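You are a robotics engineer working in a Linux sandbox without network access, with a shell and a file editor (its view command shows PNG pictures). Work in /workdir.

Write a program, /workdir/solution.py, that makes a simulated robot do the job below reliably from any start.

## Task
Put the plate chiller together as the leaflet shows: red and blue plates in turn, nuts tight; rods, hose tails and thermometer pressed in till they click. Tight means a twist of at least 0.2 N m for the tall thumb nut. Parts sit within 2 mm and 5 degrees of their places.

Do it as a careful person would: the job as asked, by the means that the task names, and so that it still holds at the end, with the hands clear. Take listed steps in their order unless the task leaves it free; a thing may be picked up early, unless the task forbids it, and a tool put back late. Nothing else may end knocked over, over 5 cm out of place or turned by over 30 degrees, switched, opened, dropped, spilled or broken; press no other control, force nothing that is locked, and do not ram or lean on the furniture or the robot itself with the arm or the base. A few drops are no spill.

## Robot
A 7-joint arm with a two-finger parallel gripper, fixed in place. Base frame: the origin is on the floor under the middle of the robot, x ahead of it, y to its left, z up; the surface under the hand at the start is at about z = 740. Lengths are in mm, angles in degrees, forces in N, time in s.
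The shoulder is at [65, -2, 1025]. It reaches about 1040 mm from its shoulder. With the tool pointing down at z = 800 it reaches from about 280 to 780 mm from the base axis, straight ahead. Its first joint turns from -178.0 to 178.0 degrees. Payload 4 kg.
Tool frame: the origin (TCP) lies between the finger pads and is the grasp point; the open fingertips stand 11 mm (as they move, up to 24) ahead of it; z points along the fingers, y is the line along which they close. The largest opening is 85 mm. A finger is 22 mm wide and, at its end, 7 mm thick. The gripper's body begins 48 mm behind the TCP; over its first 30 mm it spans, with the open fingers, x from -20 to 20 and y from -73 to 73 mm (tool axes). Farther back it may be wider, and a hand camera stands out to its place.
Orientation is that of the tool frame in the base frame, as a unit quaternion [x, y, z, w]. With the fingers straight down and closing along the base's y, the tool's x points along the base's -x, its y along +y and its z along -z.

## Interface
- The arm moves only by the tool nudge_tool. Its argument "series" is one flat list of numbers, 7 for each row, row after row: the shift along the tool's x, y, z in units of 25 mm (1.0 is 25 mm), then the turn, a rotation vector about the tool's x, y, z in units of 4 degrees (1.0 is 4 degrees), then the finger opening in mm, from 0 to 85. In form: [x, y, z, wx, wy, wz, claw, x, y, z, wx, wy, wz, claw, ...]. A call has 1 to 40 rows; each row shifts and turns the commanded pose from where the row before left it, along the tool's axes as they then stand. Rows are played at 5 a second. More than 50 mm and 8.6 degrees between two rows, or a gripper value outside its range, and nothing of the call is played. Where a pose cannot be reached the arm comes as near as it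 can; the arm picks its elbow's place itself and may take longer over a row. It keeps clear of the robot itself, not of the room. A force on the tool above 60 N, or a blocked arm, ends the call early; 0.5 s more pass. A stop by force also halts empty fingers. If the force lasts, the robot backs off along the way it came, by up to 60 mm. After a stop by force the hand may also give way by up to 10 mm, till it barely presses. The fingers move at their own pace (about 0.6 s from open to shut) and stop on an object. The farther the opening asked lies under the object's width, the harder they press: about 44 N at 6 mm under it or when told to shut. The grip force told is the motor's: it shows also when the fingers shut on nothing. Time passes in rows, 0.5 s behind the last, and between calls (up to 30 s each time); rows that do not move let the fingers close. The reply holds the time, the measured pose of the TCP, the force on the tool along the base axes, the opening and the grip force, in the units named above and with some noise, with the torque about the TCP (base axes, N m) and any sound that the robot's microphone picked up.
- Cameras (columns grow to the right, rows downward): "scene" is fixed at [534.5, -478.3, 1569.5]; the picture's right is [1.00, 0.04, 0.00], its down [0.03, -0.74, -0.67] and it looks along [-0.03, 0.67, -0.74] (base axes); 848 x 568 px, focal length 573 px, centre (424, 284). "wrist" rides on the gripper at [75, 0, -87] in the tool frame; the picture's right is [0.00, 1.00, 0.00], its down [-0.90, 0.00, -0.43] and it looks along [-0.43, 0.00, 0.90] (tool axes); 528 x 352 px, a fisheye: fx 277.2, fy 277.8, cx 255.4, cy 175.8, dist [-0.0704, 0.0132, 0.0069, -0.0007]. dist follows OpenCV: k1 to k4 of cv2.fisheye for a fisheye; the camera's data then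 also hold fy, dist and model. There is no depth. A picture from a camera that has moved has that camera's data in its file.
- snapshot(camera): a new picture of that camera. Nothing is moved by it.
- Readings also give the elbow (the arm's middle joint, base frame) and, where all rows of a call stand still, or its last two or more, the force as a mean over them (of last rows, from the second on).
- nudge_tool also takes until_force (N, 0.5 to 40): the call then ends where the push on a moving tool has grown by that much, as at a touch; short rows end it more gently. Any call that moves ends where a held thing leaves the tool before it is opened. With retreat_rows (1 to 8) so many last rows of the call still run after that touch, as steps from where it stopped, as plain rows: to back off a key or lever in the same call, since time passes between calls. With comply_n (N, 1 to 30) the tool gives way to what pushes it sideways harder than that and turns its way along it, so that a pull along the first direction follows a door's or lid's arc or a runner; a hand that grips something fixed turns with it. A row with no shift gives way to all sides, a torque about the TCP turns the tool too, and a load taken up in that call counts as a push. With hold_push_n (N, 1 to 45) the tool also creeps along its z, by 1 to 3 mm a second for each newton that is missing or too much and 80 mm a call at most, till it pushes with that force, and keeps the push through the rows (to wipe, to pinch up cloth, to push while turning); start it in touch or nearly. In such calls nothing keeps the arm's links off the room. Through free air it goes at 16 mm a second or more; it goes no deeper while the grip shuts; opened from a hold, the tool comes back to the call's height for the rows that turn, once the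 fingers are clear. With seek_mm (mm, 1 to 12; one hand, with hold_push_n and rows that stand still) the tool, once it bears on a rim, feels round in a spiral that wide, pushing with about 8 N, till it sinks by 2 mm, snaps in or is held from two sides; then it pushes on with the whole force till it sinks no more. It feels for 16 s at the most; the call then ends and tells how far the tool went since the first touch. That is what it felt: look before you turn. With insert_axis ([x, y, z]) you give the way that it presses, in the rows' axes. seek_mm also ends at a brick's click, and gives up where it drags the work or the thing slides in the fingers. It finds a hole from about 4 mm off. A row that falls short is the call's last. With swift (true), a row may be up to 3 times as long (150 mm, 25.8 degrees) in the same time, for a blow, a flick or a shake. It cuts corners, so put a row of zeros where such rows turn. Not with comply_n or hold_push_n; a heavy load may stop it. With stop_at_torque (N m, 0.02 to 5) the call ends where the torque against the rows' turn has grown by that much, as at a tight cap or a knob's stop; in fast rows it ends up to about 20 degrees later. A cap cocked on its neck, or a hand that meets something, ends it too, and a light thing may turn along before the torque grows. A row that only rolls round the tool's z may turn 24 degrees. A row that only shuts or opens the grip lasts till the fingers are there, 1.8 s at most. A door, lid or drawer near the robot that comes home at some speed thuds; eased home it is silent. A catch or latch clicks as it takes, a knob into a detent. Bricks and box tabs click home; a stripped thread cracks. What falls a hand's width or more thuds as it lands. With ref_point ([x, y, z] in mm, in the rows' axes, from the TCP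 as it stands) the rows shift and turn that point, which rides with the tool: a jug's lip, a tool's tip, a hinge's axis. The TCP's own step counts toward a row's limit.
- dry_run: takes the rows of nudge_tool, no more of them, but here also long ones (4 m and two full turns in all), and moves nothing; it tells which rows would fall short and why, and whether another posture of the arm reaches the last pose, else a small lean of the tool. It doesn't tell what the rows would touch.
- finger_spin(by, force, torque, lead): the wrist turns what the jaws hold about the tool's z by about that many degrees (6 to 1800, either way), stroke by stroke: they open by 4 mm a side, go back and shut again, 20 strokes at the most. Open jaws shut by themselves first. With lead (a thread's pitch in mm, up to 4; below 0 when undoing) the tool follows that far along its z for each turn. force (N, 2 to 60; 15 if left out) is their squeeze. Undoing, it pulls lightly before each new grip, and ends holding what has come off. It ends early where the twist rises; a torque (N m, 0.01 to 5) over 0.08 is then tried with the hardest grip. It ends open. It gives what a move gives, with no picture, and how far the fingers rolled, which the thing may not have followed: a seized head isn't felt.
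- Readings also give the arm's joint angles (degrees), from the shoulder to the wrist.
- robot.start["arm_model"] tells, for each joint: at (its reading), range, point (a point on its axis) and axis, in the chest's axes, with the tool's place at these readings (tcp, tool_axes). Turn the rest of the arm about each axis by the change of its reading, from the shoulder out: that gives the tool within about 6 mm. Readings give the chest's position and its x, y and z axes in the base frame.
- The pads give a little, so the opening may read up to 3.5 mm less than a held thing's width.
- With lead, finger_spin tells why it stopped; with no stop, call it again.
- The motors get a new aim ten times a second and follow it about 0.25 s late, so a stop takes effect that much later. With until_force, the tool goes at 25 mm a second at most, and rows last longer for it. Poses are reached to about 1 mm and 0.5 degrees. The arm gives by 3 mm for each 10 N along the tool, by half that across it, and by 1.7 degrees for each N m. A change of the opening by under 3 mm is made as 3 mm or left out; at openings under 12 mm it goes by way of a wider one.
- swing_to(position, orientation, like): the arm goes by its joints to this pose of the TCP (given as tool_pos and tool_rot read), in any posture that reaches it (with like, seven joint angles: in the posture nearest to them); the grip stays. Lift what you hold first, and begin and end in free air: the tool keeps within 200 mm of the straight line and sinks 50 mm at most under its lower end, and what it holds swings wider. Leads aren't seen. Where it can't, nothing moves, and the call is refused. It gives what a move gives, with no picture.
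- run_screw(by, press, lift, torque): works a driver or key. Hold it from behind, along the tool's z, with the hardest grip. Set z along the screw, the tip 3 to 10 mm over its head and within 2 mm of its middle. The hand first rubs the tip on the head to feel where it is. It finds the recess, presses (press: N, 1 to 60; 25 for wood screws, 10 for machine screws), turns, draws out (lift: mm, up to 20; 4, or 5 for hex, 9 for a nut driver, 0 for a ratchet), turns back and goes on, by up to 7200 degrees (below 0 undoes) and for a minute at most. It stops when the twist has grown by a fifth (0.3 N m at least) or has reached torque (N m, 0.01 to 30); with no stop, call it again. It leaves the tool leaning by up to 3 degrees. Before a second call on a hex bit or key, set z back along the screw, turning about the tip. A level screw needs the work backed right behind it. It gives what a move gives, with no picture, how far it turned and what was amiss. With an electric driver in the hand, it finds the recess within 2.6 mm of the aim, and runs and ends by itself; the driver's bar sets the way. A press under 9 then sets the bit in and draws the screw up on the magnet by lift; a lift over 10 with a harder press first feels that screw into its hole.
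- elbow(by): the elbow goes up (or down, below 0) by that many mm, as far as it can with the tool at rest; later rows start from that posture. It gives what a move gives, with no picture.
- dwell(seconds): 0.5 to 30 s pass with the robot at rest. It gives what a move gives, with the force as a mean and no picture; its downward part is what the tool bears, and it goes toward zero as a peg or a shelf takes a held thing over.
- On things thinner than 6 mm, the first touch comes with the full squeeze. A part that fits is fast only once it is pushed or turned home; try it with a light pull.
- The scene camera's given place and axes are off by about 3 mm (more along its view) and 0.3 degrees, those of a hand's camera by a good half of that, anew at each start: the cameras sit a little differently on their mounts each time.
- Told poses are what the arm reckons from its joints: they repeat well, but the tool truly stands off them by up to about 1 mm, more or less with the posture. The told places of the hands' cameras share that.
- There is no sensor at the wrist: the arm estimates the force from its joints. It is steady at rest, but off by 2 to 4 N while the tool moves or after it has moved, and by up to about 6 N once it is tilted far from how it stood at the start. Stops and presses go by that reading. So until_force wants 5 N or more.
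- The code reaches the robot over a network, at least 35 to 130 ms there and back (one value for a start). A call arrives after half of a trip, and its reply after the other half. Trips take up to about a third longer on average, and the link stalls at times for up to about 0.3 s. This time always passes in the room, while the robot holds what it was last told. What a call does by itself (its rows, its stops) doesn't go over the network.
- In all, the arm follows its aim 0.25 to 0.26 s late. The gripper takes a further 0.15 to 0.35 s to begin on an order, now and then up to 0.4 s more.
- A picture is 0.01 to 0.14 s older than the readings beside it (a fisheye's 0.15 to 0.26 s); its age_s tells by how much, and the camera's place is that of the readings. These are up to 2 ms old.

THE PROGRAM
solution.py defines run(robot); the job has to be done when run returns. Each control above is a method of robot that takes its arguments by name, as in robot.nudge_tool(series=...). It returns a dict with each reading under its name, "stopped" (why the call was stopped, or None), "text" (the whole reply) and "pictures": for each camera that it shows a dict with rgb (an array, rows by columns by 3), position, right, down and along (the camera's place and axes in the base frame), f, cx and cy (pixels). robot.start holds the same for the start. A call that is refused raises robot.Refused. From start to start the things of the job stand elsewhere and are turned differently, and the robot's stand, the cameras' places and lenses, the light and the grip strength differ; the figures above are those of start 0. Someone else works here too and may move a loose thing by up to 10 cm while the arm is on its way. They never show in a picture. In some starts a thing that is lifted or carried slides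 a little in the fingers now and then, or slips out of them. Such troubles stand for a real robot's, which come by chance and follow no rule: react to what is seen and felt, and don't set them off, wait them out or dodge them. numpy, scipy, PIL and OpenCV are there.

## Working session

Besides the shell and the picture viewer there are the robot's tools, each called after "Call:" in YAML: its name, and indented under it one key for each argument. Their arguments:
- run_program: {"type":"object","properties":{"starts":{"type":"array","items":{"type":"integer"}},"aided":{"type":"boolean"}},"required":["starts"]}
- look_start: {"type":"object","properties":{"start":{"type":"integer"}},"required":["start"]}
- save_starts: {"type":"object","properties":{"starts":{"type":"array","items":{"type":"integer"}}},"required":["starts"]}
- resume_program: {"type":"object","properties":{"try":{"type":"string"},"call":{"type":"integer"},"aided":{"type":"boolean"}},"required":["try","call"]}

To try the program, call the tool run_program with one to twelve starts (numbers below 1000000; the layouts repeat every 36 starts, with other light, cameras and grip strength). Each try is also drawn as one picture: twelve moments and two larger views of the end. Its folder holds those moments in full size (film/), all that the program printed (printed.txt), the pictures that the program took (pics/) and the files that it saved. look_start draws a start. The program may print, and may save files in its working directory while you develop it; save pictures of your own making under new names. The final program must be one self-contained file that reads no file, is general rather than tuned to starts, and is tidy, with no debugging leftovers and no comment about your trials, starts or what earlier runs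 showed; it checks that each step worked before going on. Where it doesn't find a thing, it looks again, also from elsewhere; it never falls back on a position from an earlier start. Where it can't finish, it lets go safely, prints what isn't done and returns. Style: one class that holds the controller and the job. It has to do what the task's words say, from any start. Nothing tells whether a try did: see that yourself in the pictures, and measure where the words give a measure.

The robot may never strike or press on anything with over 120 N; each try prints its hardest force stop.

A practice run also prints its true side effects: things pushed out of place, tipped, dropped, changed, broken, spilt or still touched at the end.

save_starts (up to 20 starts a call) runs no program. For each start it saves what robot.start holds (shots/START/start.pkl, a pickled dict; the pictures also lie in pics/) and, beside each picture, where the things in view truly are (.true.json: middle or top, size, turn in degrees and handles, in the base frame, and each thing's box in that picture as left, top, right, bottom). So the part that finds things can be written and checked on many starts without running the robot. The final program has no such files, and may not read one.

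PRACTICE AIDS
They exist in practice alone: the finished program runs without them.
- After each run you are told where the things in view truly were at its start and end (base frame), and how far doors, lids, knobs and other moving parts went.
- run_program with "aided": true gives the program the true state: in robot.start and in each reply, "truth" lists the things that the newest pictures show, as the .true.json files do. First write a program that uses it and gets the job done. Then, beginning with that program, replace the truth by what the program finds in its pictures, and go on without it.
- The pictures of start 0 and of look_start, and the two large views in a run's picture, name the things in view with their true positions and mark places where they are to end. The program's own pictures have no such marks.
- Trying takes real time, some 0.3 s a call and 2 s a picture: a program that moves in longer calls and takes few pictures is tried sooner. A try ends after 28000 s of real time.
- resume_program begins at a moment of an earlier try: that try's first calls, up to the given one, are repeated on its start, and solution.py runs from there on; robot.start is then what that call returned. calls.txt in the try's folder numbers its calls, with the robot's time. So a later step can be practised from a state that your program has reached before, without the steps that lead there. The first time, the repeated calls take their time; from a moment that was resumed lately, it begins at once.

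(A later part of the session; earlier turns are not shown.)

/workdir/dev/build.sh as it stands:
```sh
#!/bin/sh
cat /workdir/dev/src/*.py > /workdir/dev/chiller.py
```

View /workdir/v/a.png

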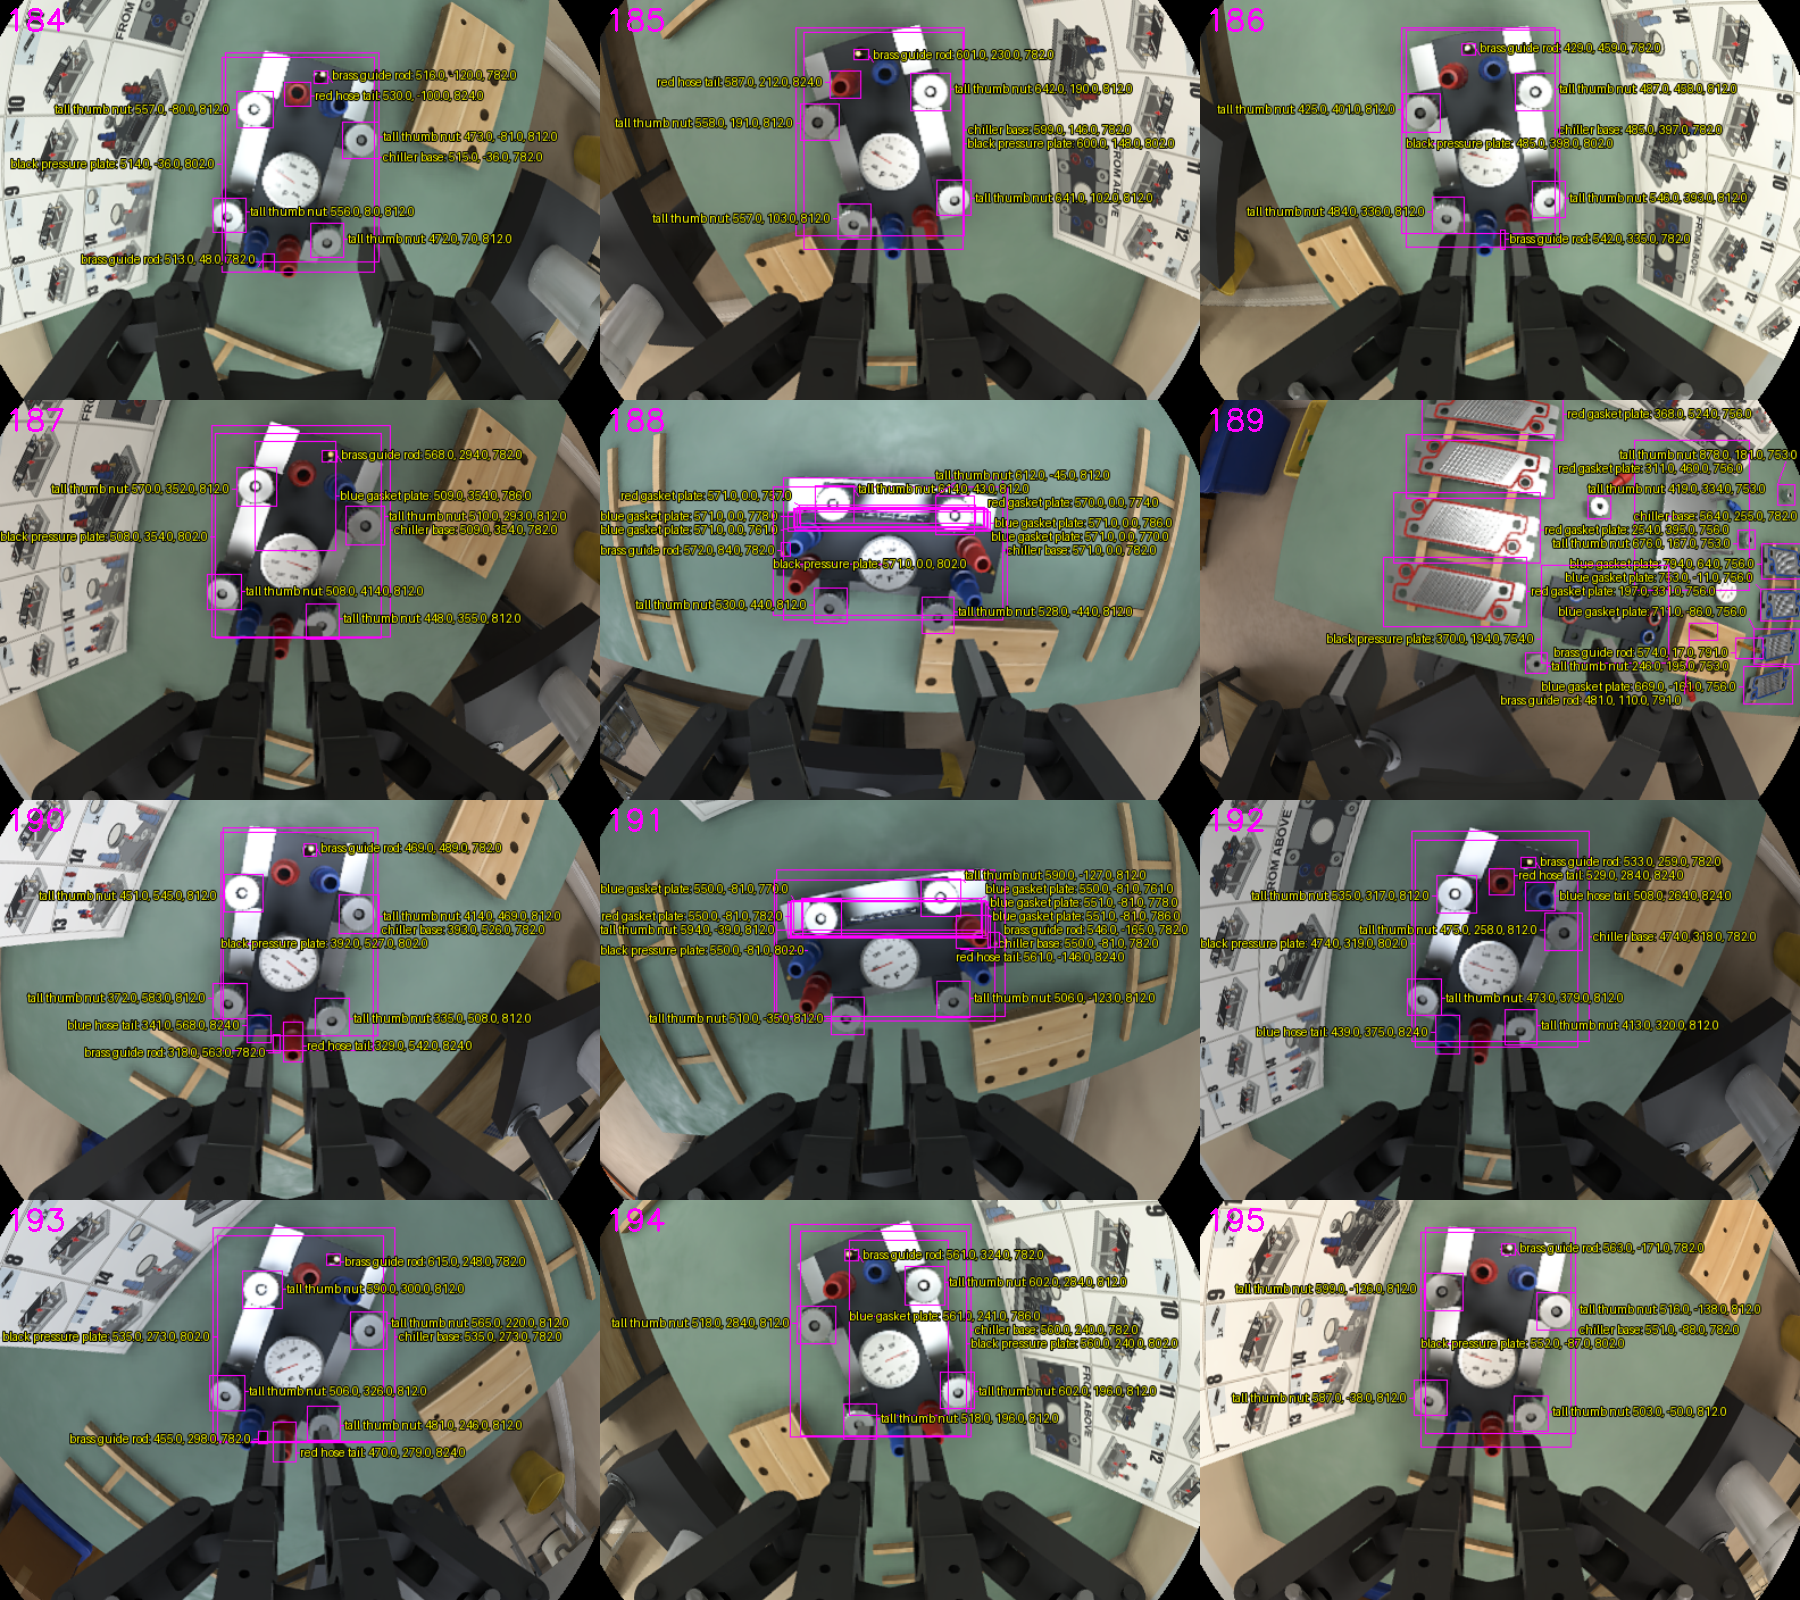

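```bash
cd /workdir; cat runs/030_start194/printed.txt; grep -n -i -B6 -A6 "stop\|force" runs/030_start194/calls.txt | head -60; ls runs/030_start194; wc -l runs/030_start194/calls.txt; cat dev/src/60_job.py | sed -n 1,260p
```

```text
Trying again: the red gasket plate is not where it was.
The plate chiller is put together.
calls.txt
film
film.png
pics
printed.txt
solution.py
1115 runs/030_start194/calls.txt

    # ---- Putting together

    def seat_pose(self, holder, place, turned):
        """The tool's pose that has the held part upright at a place on the holder."""
        axes = holder.axes @ yawed(turned) @ self.held_axes.T
        return point_of(holder, *place) - axes @ self.held_at, axes

    def line_up(self, holder, place, entry):
        """Brings the held part to just over where it enters, by sight; gives the tool's pose with the part seated."""
        part = self.held
        self.seat = thing(part.kind, point_of(holder, *place), holder.axes)
        for _ in range(4):
            ways = []
            for turned in range(0, 360, 180 if part.kind in BOXES else 10):
                pos, axes = self.seat_pose(holder, place, turned)
                joints = self.posture(pos, axes)
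                if joints is not None:
                    room = 10 if part.kind == 'plate' else self.room(pos, axes, self.opening + 10)
                    ways.append((abs(joints[6]) / 40 - min(room, 10), turned))
            if not ways:
                raise RuntimeError('the chiller is out of reach')
            turned = min(ways)[1]
            pos, axes = self.seat_pose(holder, place, turned)
            over = max(entry + 24, (CARRY_HEIGHT if part.kind in BOXES else 0) - point_of(holder, *place)[2])
            self.travel(pos + over * UP, axes)
            view = self.look()
            if part.kind != 'rod' or self.held_axes[2, 2] > -0.9:
                self.sight_hold(view)
            if self.sight_chiller(view) and angle_between(part.axes[:, 2], UP) < 6:
                if part.kind == 'rod':
                    self.feel_hold(0.87 * np.array(place))
                pos, axes = self.seat_pose(holder, place, turned)
                self.move(pos + (entry + 8) * UP, axes, 10)
                miss = (point_of(holder, *place) - part.pos) * [1, 1, 0]
                self.move(self.aim + miss - 4 * UP)
                return self.aim * [1, 1, 0] + pos[2] * UP
        raise RuntimeError(f'the {name_of(part.kind, part.colour)} does not line up with its place')

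    def feel_hold(self, place):
        """Measures how far the rod stands out of the fingers by touching the base with it, and the rest by sight."""
        spot, rod = point_of(self.base, *place[:2], 15), self.held
        self.move(self.aim + (spot - rod.pos) * [1, 1, 0], step=10)
        if self.feel(self.aim + spot - rod.pos - 22 * UP, 6.0, 4.0) < 2:
            raise RuntimeError('the guide rod does not touch the base')
        rod.pos[2] = spot[2]
        self.hold(rod)
        self.move(self.pos + 8 * UP, step=10)
        if self.held_axes[2, 2] > -0.9:
            view, trial = self.look(), copy(rod)
            if self.fit(trial, [view], (3, 3, 0, 2, 2, 0), (8, 5, 3, 2, 2)) > LEAST_MATCH['rod']:
                rod.pos, rod.axes = trial.pos, trial.axes
                self.hold(rod)

    def bear_down(self, force, **options):
        self.press(force, insert_axis=(-UP @ self.aim_axes).tolist(), **options)

    def leave(self, part, holder, place, spare=12):
        """Lets go of a part that is in its place, and lifts the hand clear of it."""
        self.jaws(self.opening + spare)
        turned = heading(part.axes[:, 0] @ holder.axes)
        part.pos, part.axes = point_of(holder, *place), holder.axes @ yawed(180 * round(turned / 180))
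        part.fixed = True

    def check_seat(self, part):
        """Makes sure that a picture shows the part level, in its place and at its height on the chiller."""
        view = self.look()
        self.sight_chiller(view)
        trial = thing(part.kind, part.pos, part.axes, part.colour)
        self.fit(trial, [view], (1.5, 1.5, 4, 2, 2, 1) if part.kind in BOXES else (1, 1, 2, 0, 0, 0))
        slack = 1 if part.kind in BOXES else 1.6
        if (trial.match < LEAST_MATCH[part.kind] / slack or abs(trial.pos[2] - part.pos[2]) > 3 * slack
                or level_distance(trial.pos, part.pos) > 2.5 * slack or angle_between(trial.axes[:, 2], UP) > 3):
            part.fixed = part.seen = False
            raise RuntimeError(f'the {name_of(part.kind, part.colour)} does not lie right on the chiller')

    def stack_plate(self, level):
        part, place = self.held, (0, 0, 15 + PLATE_PITCH * level)
        seated = self.line_up(self.base, place, 79 - place[2])
        tips = part.pos[2] - (self.pos[2] - fingertip(self.opening))
        if self.feel(seated + max(-1, tips + 1.5) * UP, 8.0) > 6:
            raise RuntimeError('the gasket plate does not go down the rods')
        self.leave(part, self.base, place, 10)
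        self.rise()

    def lay_cover(self):
        part, place = self.held, (0, 0, 15 + PLATE_PITCH * 8)
        seated = self.line_up(self.base, place, 83 - place[2])
        if self.feel(seated - 2 * UP, 12.0) > 10:
            self.bear_down(14, seek_mm=4)
            if self.feel(np.r_[self.aim[:2], seated[2] - 2], 12.0) > 10:
                raise RuntimeError('the pressure plate does not go over the studs')
        self.leave(part, self.base, place)
        self.rise(CARRY_HEIGHT + 50)

    def push_in(self, holder, place):
        """Pushes the held rod, hose tail or thermometer into its hole; a rod that is upside down is laid aside."""
        part, entry = self.held, ENTRY[self.held.kind]
        seated = self.line_up(holder, place, entry)
        self.clicked = False
        if self.feel(seated - 2 * UP, 7.0, 3.0) > entry - 1 and not self.clicked:
            self.bear_down(10, seek_mm=4)
        if not self.clicked and self.pos[2] - seated[2] < entry - 2 and self.held_axes[2, 2] < -0.9:
            self.feel(np.r_[self.aim[:2], seated[2] - 9], 22.0, 2.0)
        short = 0 if self.clicked else self.pos[2] - seated[2]
        if short > 0.55 * entry or not self.clicked and level_distance(self.pos, seated) > 6.5:
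            raise RuntimeError(f'the {name_of(part.kind, part.colour)} does not find its hole')
        if short > WRONG_END and part.kind == 'rod':
            self.rise()
            swap_ends(part)
            self.hold(part)
            self.put_aside()
            raise RuntimeError('the guide rod was upside down')
        self.move(np.r_[self.aim[:2], self.pos[2]])
        self.leave(part, holder, place)
        self.rise(surface(part)[:, 2].max() + entry + 30)

    def press_home(self, part):
        """Presses on top of a part that has not clicked yet with shut fingers; the grip's friction is often too low."""
        if self.clicked:
            return
        top, entry = np.r_[part.pos[:2], surface(part)[:, 2].max() + fingertip(0)], ENTRY[part.kind]
        self.jaws(0)
        self.move(top + (entry + 3) * UP, turn(-lean_of(self.aim_axes)) @ self.aim_axes, 10)
        self.feel(top - 2 * UP, 7.0, 3.0)
        in_doubt = part.kind == 'rod' and self.held_axes[2, 2] > -0.9 and self.pos[2] - top[2] > WRONG_END
        for force in (25.0, 40.0, 45.0):
            if self.clicked or in_doubt or self.pos[2] < top[2] - 4 or level_distance(self.pos, top) > 5:
                break
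            if force > 40:
                self.bear_down(force)
            else:
                self.feel(top - 20 * UP, force, 1.0)
        proud, aside = self.pos[2] - top[2], level_distance(self.pos, top)
        self.move(top + (entry + 10) * UP)
        if not self.clicked and (abs(proud) > 1.5 or aside > 5):
            part.pos = part.pos + max(proud, 0) * UP
            part.fixed, part.seen, part.stays = False, in_doubt, in_doubt
            raise RuntimeError(f'the {name_of(part.kind, part.colour)} did not click')

    def set_nut(self, stud):
        part, place = self.held, (*stud, 65.3)
        seated = self.line_up(self.base, place, 83 - place[2])
        if self.feel(seated - 2 * UP, 6.0, 3.0) > 9:
            self.bear_down(9, seek_mm=4)
            if self.feel(np.r_[self.aim[:2], seated[2] - 2], 6.0, 3.0) > 9:
                raise RuntimeError('the thumb nut does not go over its stud')
        self.leave(part, self.base, place, 9)
        self.rise(TABLE + 126)

    def grip_nut(self, place):
        """Winds the wrist back for a stroke and shuts the fingers on the knob."""
        self.roll(self.joints[6] - STROKE / 2)
        self.move(place)
        self.jaws(0)
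        if not 21 < self.opening < 28:
            raise RuntimeError('the fingers missed the thumb nut')
        self.move(place - 1.2 * UP)

    def run_down(self, nut):
        """Screws a nut down to just above the pressure plate, and notes what twist is read while it runs free."""
        place = self.fingers_on(nut)
        while nut.screwed < FREE_RUN:
            self.grip_nut(place)
            self.roll(STROKE)
            self.idle_twists.append(self.reply['moment'][2])
            self.end_stroke(nut)
        self.fingers_off()

    def tighten(self, nut):
        """Gives a nut one stroke; it is tight if the twist rises or the pads ride over the knob's ribs, twice over."""
        self.grip_nut(self.fingers_on(nut))
        signs = 0
        for step in range(9):
            if signs < 2:
                before = self.opening
                self.roll(STROKE / 9)
                signs += (self.reply['moment'][2] - np.median(self.idle_twists) > TIGHT
                          or step > 0 and self.opening > before + 0.2)
        self.end_stroke(nut)
        self.fingers_off()
        return signs == 2

    def end_stroke(self, nut):
        self.jaws(34)
        nut.screwed += STROKE
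        nut.pos = np.r_[nut.pos[:2], max(nut.pos[2] - THREAD_PITCH * STROKE / 360, self.cover.pos[2] + 9)]

    def fingers_off(self):
        self.rise(TABLE + 126)
        self.roll(self.joints[6] - 20)

    def fingers_on(self, nut):
        """Brings the open fingers round the nut's knob, just above the sockets; gives the tool's place."""
        for _ in range(3):
            over = np.r_[nut.pos[:2], TABLE + 126]
            self.travel(over, facing(heading(over - self.shoulder) + np.clip(self.joints[6], -120, 120)), 36)
            if self.sight_chiller(self.look()):
                place = np.r_[nut.pos[:2], TABLE + 77.7 + fingertip(25)]
                self.move(np.r_[place[:2], self.aim[2] - 4])
                if self.feel(place) < 3:
                    return place
                self.rise()
        raise RuntimeError('the fingers do not get round the thumb nut')

    def attempt(self, step, tries=3):
        """Does a step, and again from a raised hand if it goes amiss."""
        for left in reversed(range(tries)):
            try:
                return step()
            except (RuntimeError, ValueError, self.robot.Refused) as problem:
                if not left:
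                    raise
                print(f'Trying again: {problem}.')
                self.back_off()

    def fell_into_place(self, part):
        """Whether a part that needs no pressing lies just where it was being brought."""
        if self.seat is None or part.kind not in ('plate', 'cover', 'nut'):
            return False
        x, y, z = (part.pos - self.seat.pos) @ self.seat.axes
        askew = abs(wrap(heading(part.axes[:, 0] @ self.seat.axes), 180)) if part.kind in BOXES else 0
        return np.hypot(x, y) < 1.8 and abs(z) < 2.5 and max(askew, angle_between(part.axes[:, 2], UP)) < 2.5

    def install(self, kind, colour, put_in_place):
        """Fetches a part, puts it in its place and makes sure of it, again if it is lost or does not go in; gives it."""
        def step():
            nonlocal part
            if self.held is None and not (part and part.fixed):
                for part in filter(self.fell_into_place, self.loose(kind, colour)):
                    part.pos, part.axes, part.fixed = self.seat.pos, self.seat.axes, True
                    return part
                self.fetch(kind, colour)
            if self.held is not None:
                part = self.held
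                put_in_place()
            (self.press_home if kind in ENTRY else self.check_seat)(part)
            return part

        self.seat = part = None
        return self.attempt(step, 12)

    def back_off(self):
        """Opens fingers that hold nothing, and lifts the hand."""
        if self.held is None and self.reply['gripper_force'] > 5:
            self.jaws(self.opening + 12)
        height = np.clip(self.aim[2] + 15, CARRY_HEIGHT + 40, max(self.aim[2], CARRY_HEIGHT + 120))
        self.glide([self.eased(np.r_[self.aim[:2], height], self.aim_axes)], 15)

    def fit_rods(self):
        for hole in ROD_HOLES:
            self.install('rod', None, lambda: self.push_in(self.base, (*hole, 3.5)))

    def fit_plates(self):
        for level in range(8):
            self.install('plate', ('red', 'blue')[level % 2], lambda: self.stack_plate(level))

    def fit_cover(self):
        self.install('cover', None, self.lay_cover)
```

```bash
cd /workdir; sh dev/build.sh; cp dev/chiller.py solution.py; cp -r dev/src dev/src_031; diff runs/030_start194/solution.py solution.py; python3 -c "import solution"
```

```text
1069c1069
<             if self.cover is None and not self.take_stock(views, KIT[:1]):
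---
>             if self.cover is None and any(not self.take_stock(some, KIT[:1]) for some in [views, *zip(views)]):
1119,1120c1119
<             mount = self.mount
<             if self.fit(self.cover, views, reach=(8, 6, 4, 3, 2, 2), calibrate=True) > 0.5:
---
>             if self.reconcile(views):
1122d1120
<             self.mount = mount
1124a1123,1133
> 
>     def reconcile(self, views):
>         """Finds the camera offset with which the views agree on the pressure plate, from several guesses; tells if it did."""
>         cover, before = self.cover, (self.mount, self.cover.pos, self.cover.axes)
>         for right, down in product((0, -4, 4), repeat=2):
>             self.mount = self.mount + [right, down, 0, 0, 0, 0]
>             self.fit(cover, views[1:2], reach=(14, 10, 7))
>             if self.fit(cover, views, reach=(20, 14, 10, 7, 5, 3, 2, 2), calibrate=True) > 0.5:
>                 return True
>             self.mount, cover.pos, cover.axes = before
>         return False
```

Call:
run_program:
  starts: [189,196,197,198,199,200,201,202,203,204,205,206]

```text
start 189: the program ran to its end; ended at 1753 s after 1110 calls; force stops 0; side effects: none; picture: runs/031_start189/film.png
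truly, at the start (base frame, mm): chiller base middle [564.0, 255.0, 782.0], turned 49.0 degrees; red gasket plate middle [197.0, 331.0, 756.0], turned -41.0 degrees; red gasket plate middle [254.0, 395.0, 756.0], turned -41.0 degrees; red gasket plate middle [311.0, 460.0, 756.0], turned -41.0 degrees; red gasket plate middle [368.0, 524.0, 756.0], turned -41.0 degrees; blue gasket plate middle [669.0, -161.0, 756.0], turned -29.0 degrees; blue gasket plate middle [711.0, -86.0, 756.0], turned -29.0 degrees; blue gasket plate middle [753.0, -11.0, 756.0], turned -29.0 degrees; blue gasket plate middle [794.0, 64.0, 756.0], turned -29.0 degrees; black pressure plate middle [370.0, 194.0, 754.0], turned -45.0 degrees; brass guide rod middle [481.0, 110.0, 791.0], turned -45.0 degrees; brass guide rod middle [574.0, 17.0, 791.0], turned -45.0 degrees; tall thumb nut middle [246.0, 195.0, 753.0], turned -104.0 degrees; tall thumb nut middle [419.0, 334.0, 753.0], turned 126.0 degrees; tall thumb nut middle [878.0, 181.0, 753.0], turned 26.0 degrees; tall thumb nut middle [676.0, 167.0, 753.0], turned 75.0 degrees
truly, at the end (base frame, mm): chiller base middle [565.0, 255.0, 782.0], turned 49.0 degrees; red gasket plate middle [565.0, 255.0, 782.0], turned -131.0 degrees; red gasket plate middle [565.0, 256.0, 774.0], turned -131.0 degrees; red gasket plate middle [565.0, 256.0, 765.0], turned -131.0 degrees; red gasket plate middle [566.0, 256.0, 757.0], turned -131.0 degrees; blue gasket plate middle [564.0, 255.0, 786.0], turned 49.0 degrees; blue gasket plate middle [565.0, 256.0, 778.0], turned 49.0 degrees; blue gasket plate middle [565.0, 256.0, 770.0], turned 49.0 degrees; blue gasket plate middle [565.0, 256.0, 761.0], turned 49.0 degrees; black pressure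 plate middle [566.0, 256.0, 802.0], turned 49.0 degrees; brass guide rod middle [510.0, 192.0, 782.0], turned -51.0 degrees; brass guide rod middle [620.0, 319.0, 782.0], turned -12.0 degrees; tall thumb nut middle [568.0, 195.0, 812.0], turned 93.0 degrees; tall thumb nut middle [562.0, 316.0, 812.0], turned -15.0 degrees; tall thumb nut middle [625.0, 261.0, 812.0], turned -23.0 degrees; tall thumb nut middle [504.0, 250.0, 812.0], turned 36.0 degrees
The plate chiller is put together.

start 196: the program ran to its end; ended at 1999 s after 1207 calls; force stops 0; side effects: none; picture: runs/031_start196/film.png
truly, at the start (base frame, mm): chiller base middle [558.0, 355.0, 782.0], turned -45.0 degrees; red gasket plate middle [187.0, 507.0, 756.0], turned -30.0 degrees; red gasket plate middle [230.0, 582.0, 756.0], turned -30.0 degrees; red gasket plate middle [273.0, 656.0, 756.0], turned -30.0 degrees; red gasket plate middle [316.0, 730.0, 756.0], turned -30.0 degrees; blue gasket plate middle [616.0, -49.0, 756.0], turned -45.0 degrees; blue gasket plate middle [677.0, 12.0, 756.0], turned -45.0 degrees; blue gasket plate middle [737.0, 73.0, 756.0], turned -45.0 degrees; blue gasket plate middle [798.0, 134.0, 756.0], turned -45.0 degrees; black pressure plate middle [317.0, 323.0, 754.0], turned -50.0 degrees; brass guide rod middle [458.0, 217.0, 791.0], turned -34.0 degrees; brass guide rod middle [568.0, 143.0, 791.0], turned -34.0 degrees; tall thumb nut middle [446.0, 447.0, 753.0], turned -161.0 degrees; tall thumb nut middle [405.0, 555.0, 753.0], turned 135.0 degrees; tall thumb nut middle [466.0, 6.0, 753.0], turned 24.0 degrees; tall thumb nut middle [636.0, 230.0, 753.0], turned -69.0 degrees
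truly, at the end (base frame, mm): chiller base middle [558.0, 355.0, 782.0], turned -45.0 degrees; red gasket plate middle [557.0, 355.0, 782.0], turned 135.0 degrees; red gasket plate middle [558.0, 354.0, 774.0], turned 135.0 degrees; red gasket plate middle [557.0, 355.0, 757.0], turned 135.0 degrees; red gasket plate middle [557.0, 354.0, 765.0], turned 135.0 degrees; blue gasket plate middle [557.0, 354.0, 786.0], turned -45.0 degrees; blue gasket plate middle [557.0, 355.0, 778.0], turned -45.0 degrees; blue gasket plate middle [558.0, 354.0, 761.0], turned -45.0 degrees; blue gasket plate middle [557.0, 354.0, 770.0], turned -45.0 degrees; black pressure plate middle [558.0, 355.0, 802.0], turned 135.0 degrees; brass guide rod middle [617.0, 295.0, 782.0], turned -35.0 degrees; brass guide rod middle [498.0, 414.0, 782.0], turned -5.0 degrees; tall thumb nut middle [497.0, 356.0, 812.0], turned 165.0 degrees; tall thumb nut middle [556.0, 415.0, 812.0], turned 12.0 degrees; tall thumb nut middle [619.0, 353.0, 812.0], turned -38.0 degrees; tall thumb nut middle [559.0, 294.0, 812.0], turned -123.0 degrees
Trying again: the red gasket plate slipped out of the fingers.
Trying again: the pressure plate is not where it was.
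Trying again: the pressure plate slipped out of the fingers.
Trying again: the thumb nut slipped out of the fingers.
The plate chiller is put together.

start 197: the program ran to its end; ended at 1705 s after 1089 calls; force stops 0; side effects: none; picture: runs/031_start197/film.png
truly, at the start (base frame, mm): chiller base middle [474.0, 389.0, 782.0], turned -45.0 degrees; red gasket plate middle [95.0, 523.0, 756.0], turned -38.0 degrees; red gasket plate middle [148.0, 590.0, 756.0], turned -38.0 degrees; red gasket plate middle [201.0, 658.0, 756.0], turned -38.0 degrees; red gasket plate middle [254.0, 725.0, 756.0], turned -38.0 degrees; blue gasket plate middle [593.0, -16.0, 756.0], turned -38.0 degrees; blue gasket plate middle [646.0, 51.0, 756.0], turned -38.0 degrees; blue gasket plate middle [699.0, 119.0, 756.0], turned -38.0 degrees; blue gasket plate middle [753.0, 186.0, 756.0], turned -38.0 degrees; black pressure plate middle [286.0, 336.0, 754.0], turned -45.0 degrees; brass guide rod middle [447.0, 252.0, 791.0], turned -56.0 degrees; brass guide rod middle [521.0, 143.0, 791.0], turned -56.0 degrees; tall thumb nut middle [447.0, 573.0, 753.0], turned 103.0 degrees; tall thumb nut middle [568.0, 439.0, 753.0], turned -107.0 degrees; tall thumb nut middle [568.0, 292.0, 753.0], turned -164.0 degrees; tall thumb nut middle [384.0, 526.0, 753.0], turned -155.0 degrees
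truly, at the end (base frame, mm): chiller base middle [474.0, 389.0, 782.0], turned -45.0 degrees; red gasket plate middle [474.0, 389.0, 782.0], turned 135.0 degrees; red gasket plate middle [473.0, 389.0, 774.0], turned 135.0 degrees; red gasket plate middle [473.0, 389.0, 757.0], turned 135.0 degrees; red gasket plate middle [474.0, 389.0, 765.0], turned 135.0 degrees; blue gasket plate middle [474.0, 390.0, 786.0], turned -45.0 degrees; blue gasket plate middle [474.0, 389.0, 778.0], turned -45.0 degrees; blue gasket plate middle [475.0, 389.0, 770.0], turned -45.0 degrees; blue gasket plate middle [474.0, 389.0, 761.0], turned -45.0 degrees; black pressure plate middle [474.0, 389.0, 802.0], turned 135.0 degrees; brass guide rod middle [533.0, 330.0, 782.0], turned -55.0 degrees; brass guide rod middle [414.0, 448.0, 782.0], turned -25.0 degrees; tall thumb nut middle [472.0, 450.0, 812.0], turned -46.0 degrees; tall thumb nut middle [475.0, 328.0, 812.0], turned 130.0 degrees; tall thumb nut middle [535.0, 388.0, 812.0], turned 170.0 degrees; tall thumb nut middle [413.0, 390.0, 812.0], turned 82.0 degrees
The plate chiller is put together.

start 198: the program ran to its end; ended at 1745 s after 1122 calls; force stops 0; side effects: none; picture: runs/031_start198/film.png
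truly, at the start (base frame, mm): chiller base middle [497.0, 309.0, 782.0], turned -46.0 degrees; red gasket plate middle [133.0, 505.0, 756.0], turned -67.0 degrees; red gasket plate middle [212.0, 538.0, 756.0], turned -67.0 degrees; red gasket plate middle [292.0, 571.0, 756.0], turned -67.0 degrees; red gasket plate middle [371.0, 604.0, 756.0], turned -67.0 degrees; blue gasket plate middle [683.0, -28.0, 756.0], turned -55.0 degrees; blue gasket plate middle [753.0, 21.0, 756.0], turned -55.0 degrees; blue gasket plate middle [823.0, 71.0, 756.0], turned -55.0 degrees; blue gasket plate middle [893.0, 121.0, 756.0], turned -55.0 degrees; black pressure plate middle [319.0, 225.0, 754.0], turned -46.0 degrees; brass guide rod middle [445.0, 146.0, 791.0], turned -45.0 degrees; brass guide rod middle [539.0, 52.0, 791.0], turned -45.0 degrees; tall thumb nut middle [570.0, 383.0, 753.0], turned -53.0 degrees; tall thumb nut middle [459.0, 469.0, 753.0], turned -71.0 degrees; tall thumb nut middle [392.0, 49.0, 753.0], turned 55.0 degrees; tall thumb nut middle [746.0, 174.0, 753.0], turned 44.0 degrees
truly, at the end (base frame, mm): chiller base middle [497.0, 309.0, 782.0], turned -46.0 degrees; red gasket plate middle [497.0, 309.0, 782.0], turned 134.0 degrees; red gasket plate middle [496.0, 308.0, 774.0], turned 134.0 degrees; red gasket plate middle [496.0, 309.0, 765.0], turned 134.0 degrees; red gasket plate middle [496.0, 308.0, 757.0], turned 134.0 degrees; blue gasket plate middle [497.0, 309.0, 786.0], turned 134.0 degrees; blue gasket plate middle [497.0, 309.0, 761.0], turned -46.0 degrees; blue gasket plate middle [497.0, 308.0, 770.0], turned -46.0 degrees; blue gasket plate middle [497.0, 310.0, 778.0], turned -46.0 degrees; black pressure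 plate middle [498.0, 310.0, 802.0], turned -46.0 degrees; brass guide rod middle [555.0, 248.0, 782.0], turned -36.0 degrees; brass guide rod middle [438.0, 369.0, 782.0], turned 4.0 degrees; tall thumb nut middle [497.0, 248.0, 812.0], turned -80.0 degrees; tall thumb nut middle [436.0, 311.0, 812.0], turned -160.0 degrees; tall thumb nut middle [558.0, 306.0, 812.0], turned -66.0 degrees; tall thumb nut middle [496.0, 370.0, 812.0], turned -58.0 degrees
Trying again: the blue gasket plate is not where it was.
Trying again: the red hose tail is not where it was.
Trying again: the blue hose tail is not where it was.
The plate chiller is put together.

start 199: the program ran to its end; ended at 1664 s after 1087 calls; force stops 0; side effects: none; picture: runs/031_start199/film.png
truly, at the start (base frame, mm): chiller base middle [510.0, -160.0, 782.0], turned -90.0 degrees; red gasket plate middle [338.0, 151.0, 756.0], turned -80.0 degrees; red gasket plate middle [423.0, 167.0, 756.0], turned -80.0 degrees; red gasket plate middle [507.0, 182.0, 756.0], turned -80.0 degrees; red gasket plate middle [592.0, 198.0, 756.0], turned -80.0 degrees; blue gasket plate middle [317.0, -483.0, 756.0], turned -92.0 degrees; blue gasket plate middle [403.0, -485.0, 756.0], turned -92.0 degrees; blue gasket plate middle [489.0, -487.0, 756.0], turned -92.0 degrees; blue gasket plate middle [575.0, -490.0, 756.0], turned -92.0 degrees; black pressure plate middle [340.0, -65.0, 754.0], turned -90.0 degrees; brass guide rod middle [368.0, -212.0, 791.0], turned -90.0 degrees; brass guide rod middle [368.0, -344.0, 791.0], turned -90.0 degrees; tall thumb nut middle [250.0, 122.0, 753.0], turned 116.0 degrees; tall thumb nut middle [614.0, -100.0, 753.0], turned 153.0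 degrees; tall thumb nut middle [558.0, -310.0, 753.0], turned 95.0 degrees; tall thumb nut middle [251.0, -159.0, 753.0], turned -63.0 degrees
truly, at the end (base frame, mm): chiller base middle [510.0, -160.0, 782.0], turned -90.0 degrees; red gasket plate middle [510.0, -160.0, 782.0], turned 90.0 degrees; red gasket plate middle [510.0, -159.0, 774.0], turned 90.0 degrees; red gasket plate middle [510.0, -160.0, 765.0], turned 90.0 degrees; red gasket plate middle [510.0, -160.0, 757.0], turned 90.0 degrees; blue gasket plate middle [510.0, -159.0, 786.0], turned -90.0 degrees; blue gasket plate middle [511.0, -160.0, 778.0], turned -90.0 degrees; blue gasket plate middle [511.0, -160.0, 770.0], turned -90.0 degrees; blue gasket plate middle [509.0, -159.0, 761.0], turned -90.0 degrees; black pressure plate middle [510.0, -159.0, 802.0], turned -90.0 degrees; brass guide rod middle [510.0, -244.0, 782.0], turned -80.0 degrees; brass guide rod middle [510.0, -76.0, 782.0], turned -50.0 degrees; tall thumb nut middle [552.0, -204.0, 812.0], turned -22.0 degrees; tall thumb nut middle [468.0, -204.0, 812.0], turned 39.0 degrees; tall thumb nut middle [552.0, -116.0, 812.0], turned -10.0 degrees; tall thumb nut middle [468.0, -116.0, 812.0], turned -106.0 degrees
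The plate chiller is put together.

start 200: the program ran to its end; ended at 1703 s after 1098 calls; force stops 0; side effects: none; picture: runs/031_start200/film.png
truly, at the start (base frame, mm): chiller base middle [510.0, -160.0, 782.0], turned -90.0 degrees; red gasket plate middle [382.0, 151.0, 756.0], turned -66.0 degrees; red gasket plate middle [461.0, 186.0, 756.0], turned -66.0 degrees; red gasket plate middle [540.0, 220.0, 756.0], turned -66.0 degrees; red gasket plate middle [619.0, 254.0, 756.0], turned -66.0 degrees; blue gasket plate middle [340.0, -518.0, 756.0], turned -95.0 degrees; blue gasket plate middle [425.0, -526.0, 756.0], turned -95.0 degrees; blue gasket plate middle [511.0, -534.0, 756.0], turned -95.0 degrees; blue gasket plate middle [597.0, -542.0, 756.0], turned -95.0 degrees; black pressure plate middle [335.0, -119.0, 754.0], turned -180.0 degrees; brass guide rod middle [368.0, -212.0, 791.0], turned -90.0 degrees; brass guide rod middle [368.0, -344.0, 791.0], turned -90.0 degrees; tall thumb nut middle [369.0, 12.0, 753.0], turned -142.0 degrees; tall thumb nut middle [577.0, 22.0, 753.0], turned 143.0 degrees; tall thumb nut middle [576.0, -302.0, 753.0], turned -99.0 degrees; tall thumb nut middle [459.0, -298.0, 753.0], turned -30.0 degrees
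truly, at the end (base frame, mm): chiller base middle [510.0, -160.0, 782.0], turned -90.0 degrees; red gasket plate middle [509.0, -160.0, 782.0], turned 90.0 degrees; red gasket plate middle [510.0, -160.0, 774.0], turned 90.0 degrees; red gasket plate middle [510.0, -160.0, 765.0], turned 90.0 degrees; red gasket plate middle [510.0, -161.0, 757.0], turned 90.0 degrees; blue gasket plate middle [511.0, -160.0, 786.0], turned -90.0 degrees; blue gasket plate middle [510.0, -160.0, 778.0], turned -90.0 degrees; blue gasket plate middle [510.0, -161.0, 761.0], turned -90.0 degrees; blue gasket plate middle [510.0, -160.0, 770.0], turned -90.0 degrees; black pressure plate middle [510.0, -159.0, 802.0], turned 90.0 degrees; brass guide rod middle [510.0, -244.0, 782.0], turned -80.0 degrees; tall thumb nut middle [552.0, -204.0, 812.0], turned 114.0 degrees; tall thumb nut middle [468.0, -204.0, 812.0], turned 3.0 degrees; tall thumb nut middle [552.0, -116.0, 812.0], turned 155.0 degrees; tall thumb nut middle [468.0, -116.0, 812.0], turned -50.0 degrees; red hose tail middle [525.0, -223.0, 824.0], turned 106.0 degrees
The plate chiller is put together.

start 201: the program ran to its end; ended at 1743 s after 1105 calls; force stops 0; side effects: none; picture: runs/031_start201/film.png
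truly, at the start (base frame, mm): chiller base middle [515.0, 309.0, 782.0], turned -22.0 degrees; red gasket plate middle [134.0, 407.0, 756.0], turned -45.0 degrees; red gasket plate middle [195.0, 467.0, 756.0], turned -45.0 degrees; red gasket plate middle [256.0, 528.0, 756.0], turned -45.0 degrees; red gasket plate middle [317.0, 588.0, 756.0], turned -45.0 degrees; blue gasket plate middle [712.0, -90.0, 756.0], turned -29.0 degrees; blue gasket plate middle [754.0, -16.0, 756.0], turned -29.0 degrees; blue gasket plate middle [796.0, 59.0, 756.0], turned -29.0 degrees; blue gasket plate middle [839.0, 134.0, 756.0], turned -29.0 degrees; black pressure plate middle [294.0, 222.0, 754.0], turned 89.0 degrees; brass guide rod middle [485.0, 107.0, 791.0], turned -46.0 degrees; brass guide rod middle [577.0, 12.0, 791.0], turned -46.0 degrees; tall thumb nut middle [396.0, 125.0, 753.0], turned 58.0 degrees; tall thumb nut middle [424.0, 446.0, 753.0], turned -141.0 degrees; tall thumb nut middle [639.0, 68.0, 753.0], turned -146.0 degrees; tall thumb nut middle [440.0, 162.0, 753.0], turned -22.0 degrees
truly, at the end (base frame, mm): chiller base middle [515.0, 309.0, 782.0], turned -22.0 degrees; red gasket plate middle [516.0, 309.0, 774.0], turned 158.0 degrees; red gasket plate middle [516.0, 309.0, 765.0], turned 158.0 degrees; red gasket plate middle [516.0, 309.0, 757.0], turned 158.0 degrees; blue gasket plate middle [515.0, 310.0, 786.0], turned -22.0 degrees; blue gasket plate middle [514.0, 309.0, 761.0], turned -22.0 degrees; blue gasket plate middle [516.0, 310.0, 778.0], turned -22.0 degrees; blue gasket plate middle [516.0, 309.0, 770.0], turned -22.0 degrees; black pressure plate middle [514.0, 310.0, 802.0], turned -22.0 degrees; brass guide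 rod middle [593.0, 278.0, 782.0], turned -32.0 degrees; brass guide rod middle [437.0, 341.0, 782.0], turned 8.0 degrees; tall thumb nut middle [572.0, 332.0, 812.0], turned -6.0 degrees; tall thumb nut middle [540.0, 254.0, 812.0], turned 86.0 degrees; tall thumb nut middle [490.0, 365.0, 812.0], turned 131.0 degrees; tall thumb nut middle [459.0, 287.0, 812.0], turned -72.0 degrees; red hose tail middle [450.0, 321.0, 824.0], turned 23.0 degrees
Trying again: the blue gasket plate is not where it was.
Trying again: the thumb nut is not where it was.
The plate chiller is put together.

start 202: the program ran to its end; ended at 1682 s after 1089 calls; force stops 0; side effects: none; picture: runs/031_start202/film.png
truly, at the start (base frame, mm): chiller base middle [438.0, 424.0, 782.0], turned -45.0 degrees; red gasket plate middle [56.0, 558.0, 756.0], turned -51.0 degrees; red gasket plate middle [123.0, 612.0, 756.0], turned -51.0 degrees; red gasket plate middle [191.0, 665.0, 756.0], turned -51.0 degrees; red gasket plate middle [258.0, 719.0, 756.0], turned -51.0 degrees; blue gasket plate middle [516.0, 45.0, 756.0], turned -53.0 degrees; blue gasket plate middle [585.0, 96.0, 756.0], turned -53.0 degrees; blue gasket plate middle [654.0, 147.0, 756.0], turned -53.0 degrees; blue gasket plate middle [722.0, 199.0, 756.0], turned -53.0 degrees; black pressure plate middle [230.0, 362.0, 754.0], turned -43.0 degrees; brass guide rod middle [346.0, 282.0, 791.0], turned -48.0 degrees; brass guide rod middle [435.0, 184.0, 791.0], turned -48.0 degrees; tall thumb nut middle [304.0, 433.0, 753.0], turned -141.0 degrees; tall thumb nut middle [554.0, 457.0, 753.0], turned -89.0 degrees; tall thumb nut middle [495.0, 285.0, 753.0], turned 12.0 degrees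; tall thumb nut middle [718.0, 316.0, 753.0], turned -68.0 degrees
truly, at the end (base frame, mm): chiller base middle [438.0, 424.0, 782.0], turned -45.0 degrees; red gasket plate middle [438.0, 425.0, 782.0], turned -45.0 degrees; red gasket plate middle [438.0, 425.0, 774.0], turned -45.0 degrees; red gasket plate middle [439.0, 424.0, 757.0], turned -45.0 degrees; red gasket plate middle [438.0, 424.0, 765.0], turned -45.0 degrees; blue gasket plate middle [439.0, 424.0, 786.0], turned 135.0 degrees; blue gasket plate middle [438.0, 425.0, 778.0], turned 135.0 degrees; blue gasket plate middle [439.0, 424.0, 770.0], turned 135.0 degrees; blue gasket plate middle [438.0, 424.0, 761.0], turned 135.0 degrees; black pressure plate middle [437.0, 425.0, 802.0], turned -45.0 degrees; brass guide rod middle [379.0, 484.0, 782.0], turned -15.0 degrees; tall thumb nut middle [499.0, 423.0, 812.0], turned 108.0 degrees; tall thumb nut middle [440.0, 363.0, 812.0], turned -172.0 degrees; tall thumb nut middle [377.0, 426.0, 812.0], turned -118.0 degrees; tall thumb nut middle [437.0, 485.0, 812.0], turned 169.0 degrees; red hose tail middle [382.0, 460.0, 824.0], turned 0.0 degrees
The plate chiller is put together.

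start 203: the program ran to its end; ended at 1970 s after 1197 calls; force stops 0; side effects: none; picture: runs/031_start203/film.png
truly, at the start (base frame, mm): chiller base middle [618.0, 207.0, 782.0], turned -132.0 degrees; red gasket plate middle [126.0, 366.0, 756.0], turned -49.0 degrees; red gasket plate middle [192.0, 422.0, 756.0], turned -49.0 degrees; red gasket plate middle [257.0, 478.0, 756.0], turned -49.0 degrees; red gasket plate middle [322.0, 534.0, 756.0], turned -49.0 degrees; blue gasket plate middle [637.0, -118.0, 756.0], turned -53.0 degrees; blue gasket plate middle [706.0, -67.0, 756.0], turned -53.0 degrees; blue gasket plate middle [774.0, -15.0, 756.0], turned -53.0 degrees; blue gasket plate middle [843.0, 37.0, 756.0], turned -53.0 degrees; black pressure plate middle [360.0, 186.0, 754.0], turned -45.0 degrees; brass guide rod middle [481.0, 111.0, 791.0], turned -45.0 degrees; brass guide rod middle [574.0, 17.0, 791.0], turned -45.0 degrees; tall thumb nut middle [382.0, 320.0, 753.0], turned -123.0 degrees; tall thumb nut middle [508.0, 309.0, 753.0], turned 97.0 degrees; tall thumb nut middle [600.0, 321.0, 753.0], turned -134.0 degrees; tall thumb nut middle [563.0, 362.0, 753.0], turned -82.0 degrees
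truly, at the end (base frame, mm): chiller base middle [619.0, 207.0, 782.0], turned -132.0 degrees; red gasket plate middle [619.0, 206.0, 782.0], turned -132.0 degrees; red gasket plate middle [619.0, 207.0, 774.0], turned -132.0 degrees; red gasket plate middle [619.0, 207.0, 765.0], turned -132.0 degrees; red gasket plate middle [619.0, 207.0, 757.0], turned -132.0 degrees; blue gasket plate middle [619.0, 207.0, 786.0], turned -132.0 degrees; blue gasket plate middle [619.0, 207.0, 778.0], turned -132.0 degrees; blue gasket plate middle [619.0, 207.0, 761.0], turned 48.0 degrees; blue gasket plate middle [619.0, 208.0, 770.0], turned 48.0 degrees; black pressure plate middle [620.0, 207.0, 802.0], turned 48.0 degrees; brass guide rod middle [562.0, 144.0, 782.0], turned -52.0 degrees; brass guide rod middle [675.0, 269.0, 782.0], turned -12.0 degrees; tall thumb nut middle [620.0, 146.0, 812.0], turned 66.0 degrees; tall thumb nut middle [617.0, 268.0, 812.0], turned -20.0 degrees; tall thumb nut middle [679.0, 211.0, 812.0], turned 49.0 degrees; tall thumb nut middle [558.0, 202.0, 812.0], turned -142.0 degrees
Trying again: the blue gasket plate is not where it was.
Trying again: the blue gasket plate is not where it was.
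Trying again: the red hose tail slipped out of the fingers.
Trying again: the fingers missed the blue hose tail.
The plate chiller is put together.

start 204: the program ran to its end; ended at 1719 s after 1134 calls; force stops 0; side effects: none; picture: runs/031_start204/film.png
truly, at the start (base frame, mm): chiller base middle [521.0, 278.0, 782.0], turned -44.0 degrees; red gasket plate middle [119.0, 381.0, 756.0], turned -43.0 degrees; red gasket plate middle [177.0, 444.0, 756.0], turned -43.0 degrees; red gasket plate middle [236.0, 507.0, 756.0], turned -43.0 degrees; red gasket plate middle [295.0, 570.0, 756.0], turned -43.0 degrees; blue gasket plate middle [598.0, -87.0, 756.0], turned -45.0 degrees; blue gasket plate middle [659.0, -27.0, 756.0], turned -45.0 degrees; blue gasket plate middle [720.0, 34.0, 756.0], turned -45.0 degrees; blue gasket plate middle [781.0, 95.0, 756.0], turned -45.0 degrees; black pressure plate middle [291.0, 185.0, 754.0], turned 141.0 degrees; brass guide rod middle [445.0, 146.0, 791.0], turned -45.0 degrees; brass guide rod middle [539.0, 53.0, 791.0], turned -45.0 degrees; tall thumb nut middle [380.0, 45.0, 753.0], turned 102.0 degrees; tall thumb nut middle [456.0, 636.0, 753.0], turned 87.0 degrees; tall thumb nut middle [440.0, 400.0, 753.0], turned 64.0 degrees; tall thumb nut middle [794.0, 208.0, 753.0], turned 10.0 degrees
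truly, at the end (base frame, mm): chiller base middle [521.0, 278.0, 782.0], turned -44.0 degrees; red gasket plate middle [522.0, 278.0, 774.0], turned 136.0 degrees; red gasket plate middle [521.0, 277.0, 765.0], turned 136.0 degrees; red gasket plate middle [522.0, 277.0, 757.0], turned 136.0 degrees; blue gasket plate middle [521.0, 278.0, 778.0], turned -44.0 degrees; blue gasket plate middle [521.0, 278.0, 770.0], turned -44.0 degrees; blue gasket plate middle [521.0, 277.0, 761.0], turned -44.0 degrees; black pressure plate middle [521.0, 279.0, 802.0], turned 136.0 degrees; brass guide rod middle [582.0, 219.0, 782.0], turned -34.0 degrees; brass guide rod middle [461.0, 336.0, 782.0], turned -4.0 degrees; tall thumb nut middle [582.0, 277.0, 812.0], turned 24.0 degrees; tall thumb nut middle [524.0, 217.0, 812.0], turned -13.0 degrees; tall thumb nut middle [460.0, 278.0, 812.0], turned -67.0 degrees; tall thumb nut middle [519.0, 338.0, 812.0], turned 19.0 degrees; red hose tail middle [577.0, 244.0, 824.0], turned -179.0 degrees; blue hose tail middle [485.0, 334.0, 824.0], turned -76.0 degrees
The plate chiller is put together.

start 205: the program ran to its end; ended at 1914 s after 1212 calls; force stops 0; side effects: none; picture: runs/031_start205/film.png
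truly, at the start (base frame, mm): chiller base middle [509.0, 283.0, 782.0], turned -45.0 degrees; red gasket plate middle [115.0, 399.0, 756.0], turned -40.0 degrees; red gasket plate middle [170.0, 465.0, 756.0], turned -40.0 degrees; red gasket plate middle [225.0, 531.0, 756.0], turned -40.0 degrees; red gasket plate middle [280.0, 597.0, 756.0], turned -40.0 degrees; blue gasket plate middle [631.0, -68.0, 756.0], turned -59.0 degrees; blue gasket plate middle [705.0, -24.0, 756.0], turned -59.0 degrees; blue gasket plate middle [779.0, 20.0, 756.0], turned -59.0 degrees; blue gasket plate middle [853.0, 63.0, 756.0], turned -59.0 degrees; black pressure plate middle [322.0, 230.0, 754.0], turned -45.0 degrees; brass guide rod middle [445.0, 146.0, 791.0], turned -45.0 degrees; brass guide rod middle [539.0, 53.0, 791.0], turned -45.0 degrees; tall thumb nut middle [468.0, 450.0, 753.0], turned 136.0 degrees; tall thumb nut middle [328.0, 426.0, 753.0], turned 51.0 degrees; tall thumb nut middle [662.0, 213.0, 753.0], turned -110.0 degrees; tall thumb nut middle [478.0, 190.0, 753.0], turned 4.0 degrees
truly, at the end (base frame, mm): chiller base middle [509.0, 283.0, 782.0], turned -45.0 degrees; red gasket plate middle [508.0, 283.0, 782.0], turned 135.0 degrees; red gasket plate middle [509.0, 282.0, 774.0], turned 135.0 degrees; red gasket plate middle [509.0, 284.0, 765.0], turned 135.0 degrees; red gasket plate middle [509.0, 283.0, 757.0], turned 135.0 degrees; blue gasket plate middle [509.0, 283.0, 786.0], turned -45.0 degrees; blue gasket plate middle [509.0, 284.0, 778.0], turned -45.0 degrees; blue gasket plate middle [510.0, 283.0, 761.0], turned -45.0 degrees; blue gasket plate middle [509.0, 283.0, 770.0], turned -45.0 degrees; black pressure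 plate middle [509.0, 284.0, 802.0], turned -45.0 degrees; brass guide rod middle [568.0, 224.0, 782.0], turned -35.0 degrees; brass guide rod middle [450.0, 342.0, 782.0], turned -5.0 degrees; tall thumb nut middle [510.0, 222.0, 812.0], turned 13.0 degrees; tall thumb nut middle [448.0, 284.0, 812.0], turned -51.0 degrees; tall thumb nut middle [508.0, 344.0, 812.0], turned 148.0 degrees; tall thumb nut middle [570.0, 282.0, 812.0], turned -84.0 degrees
Trying again: the red hose tail slipped out of the fingers.
Trying again: the red hose tail did not click.
The plate chiller is put together.

start 206: the program ran to its end; ended at 1932 s after 1182 calls; force stops 0; side effects: none; picture: runs/031_start206/film.png
truly, at the start (base frame, mm): chiller base middle [466.0, 346.0, 782.0], turned -43.0 degrees; red gasket plate middle [213.0, 531.0, 756.0], turned -26.0 degrees; red gasket plate middle [250.0, 608.0, 756.0], turned -26.0 degrees; red gasket plate middle [288.0, 686.0, 756.0], turned -26.0 degrees; red gasket plate middle [325.0, 763.0, 756.0], turned -26.0 degrees; blue gasket plate middle [616.0, -40.0, 756.0], turned -40.0 degrees; blue gasket plate middle [671.0, 26.0, 756.0], turned -40.0 degrees; blue gasket plate middle [726.0, 92.0, 756.0], turned -40.0 degrees; blue gasket plate middle [782.0, 158.0, 756.0], turned -40.0 degrees; black pressure plate middle [306.0, 294.0, 754.0], turned -48.0 degrees; brass guide rod middle [438.0, 191.0, 791.0], turned -43.0 degrees; brass guide rod middle [535.0, 101.0, 791.0], turned -43.0 degrees; tall thumb nut middle [352.0, 445.0, 753.0], turned 159.0 degrees; tall thumb nut middle [121.0, 387.0, 753.0], turned -41.0 degrees; tall thumb nut middle [606.0, 217.0, 753.0], turned -121.0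 degrees; tall thumb nut middle [830.0, 216.0, 753.0], turned -128.0 degrees
truly, at the end (base frame, mm): chiller base middle [467.0, 346.0, 782.0], turned -43.0 degrees; red gasket plate middle [466.0, 347.0, 782.0], turned 137.0 degrees; red gasket plate middle [467.0, 347.0, 774.0], turned 137.0 degrees; red gasket plate middle [466.0, 347.0, 757.0], turned 137.0 degrees; red gasket plate middle [467.0, 346.0, 765.0], turned 137.0 degrees; blue gasket plate middle [467.0, 346.0, 786.0], turned -43.0 degrees; blue gasket plate middle [467.0, 347.0, 778.0], turned -43.0 degrees; blue gasket plate middle [467.0, 346.0, 761.0], turned -43.0 degrees; blue gasket plate middle [466.0, 346.0, 770.0], turned -43.0 degrees; black pressure plate middle [467.0, 347.0, 802.0], turned 137.0 degrees; brass guide rod middle [528.0, 289.0, 782.0], turned -43.0 degrees; brass guide rod middle [405.0, 404.0, 782.0], turned -14.0 degrees; tall thumb nut middle [406.0, 346.0, 812.0], turned 11.0 degrees; tall thumb nut middle [527.0, 347.0, 812.0], turned 177.0 degrees; tall thumb nut middle [470.0, 286.0, 812.0], turned 145.0 degrees; tall thumb nut middle [463.0, 407.0, 812.0], turned 132.0 degrees
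Trying again: the red gasket plate slipped out of the fingers.
Trying again: the blue gasket plate slipped out of the fingers.
Trying again: the red hose tail is not where it was.
The plate chiller is put together.
```

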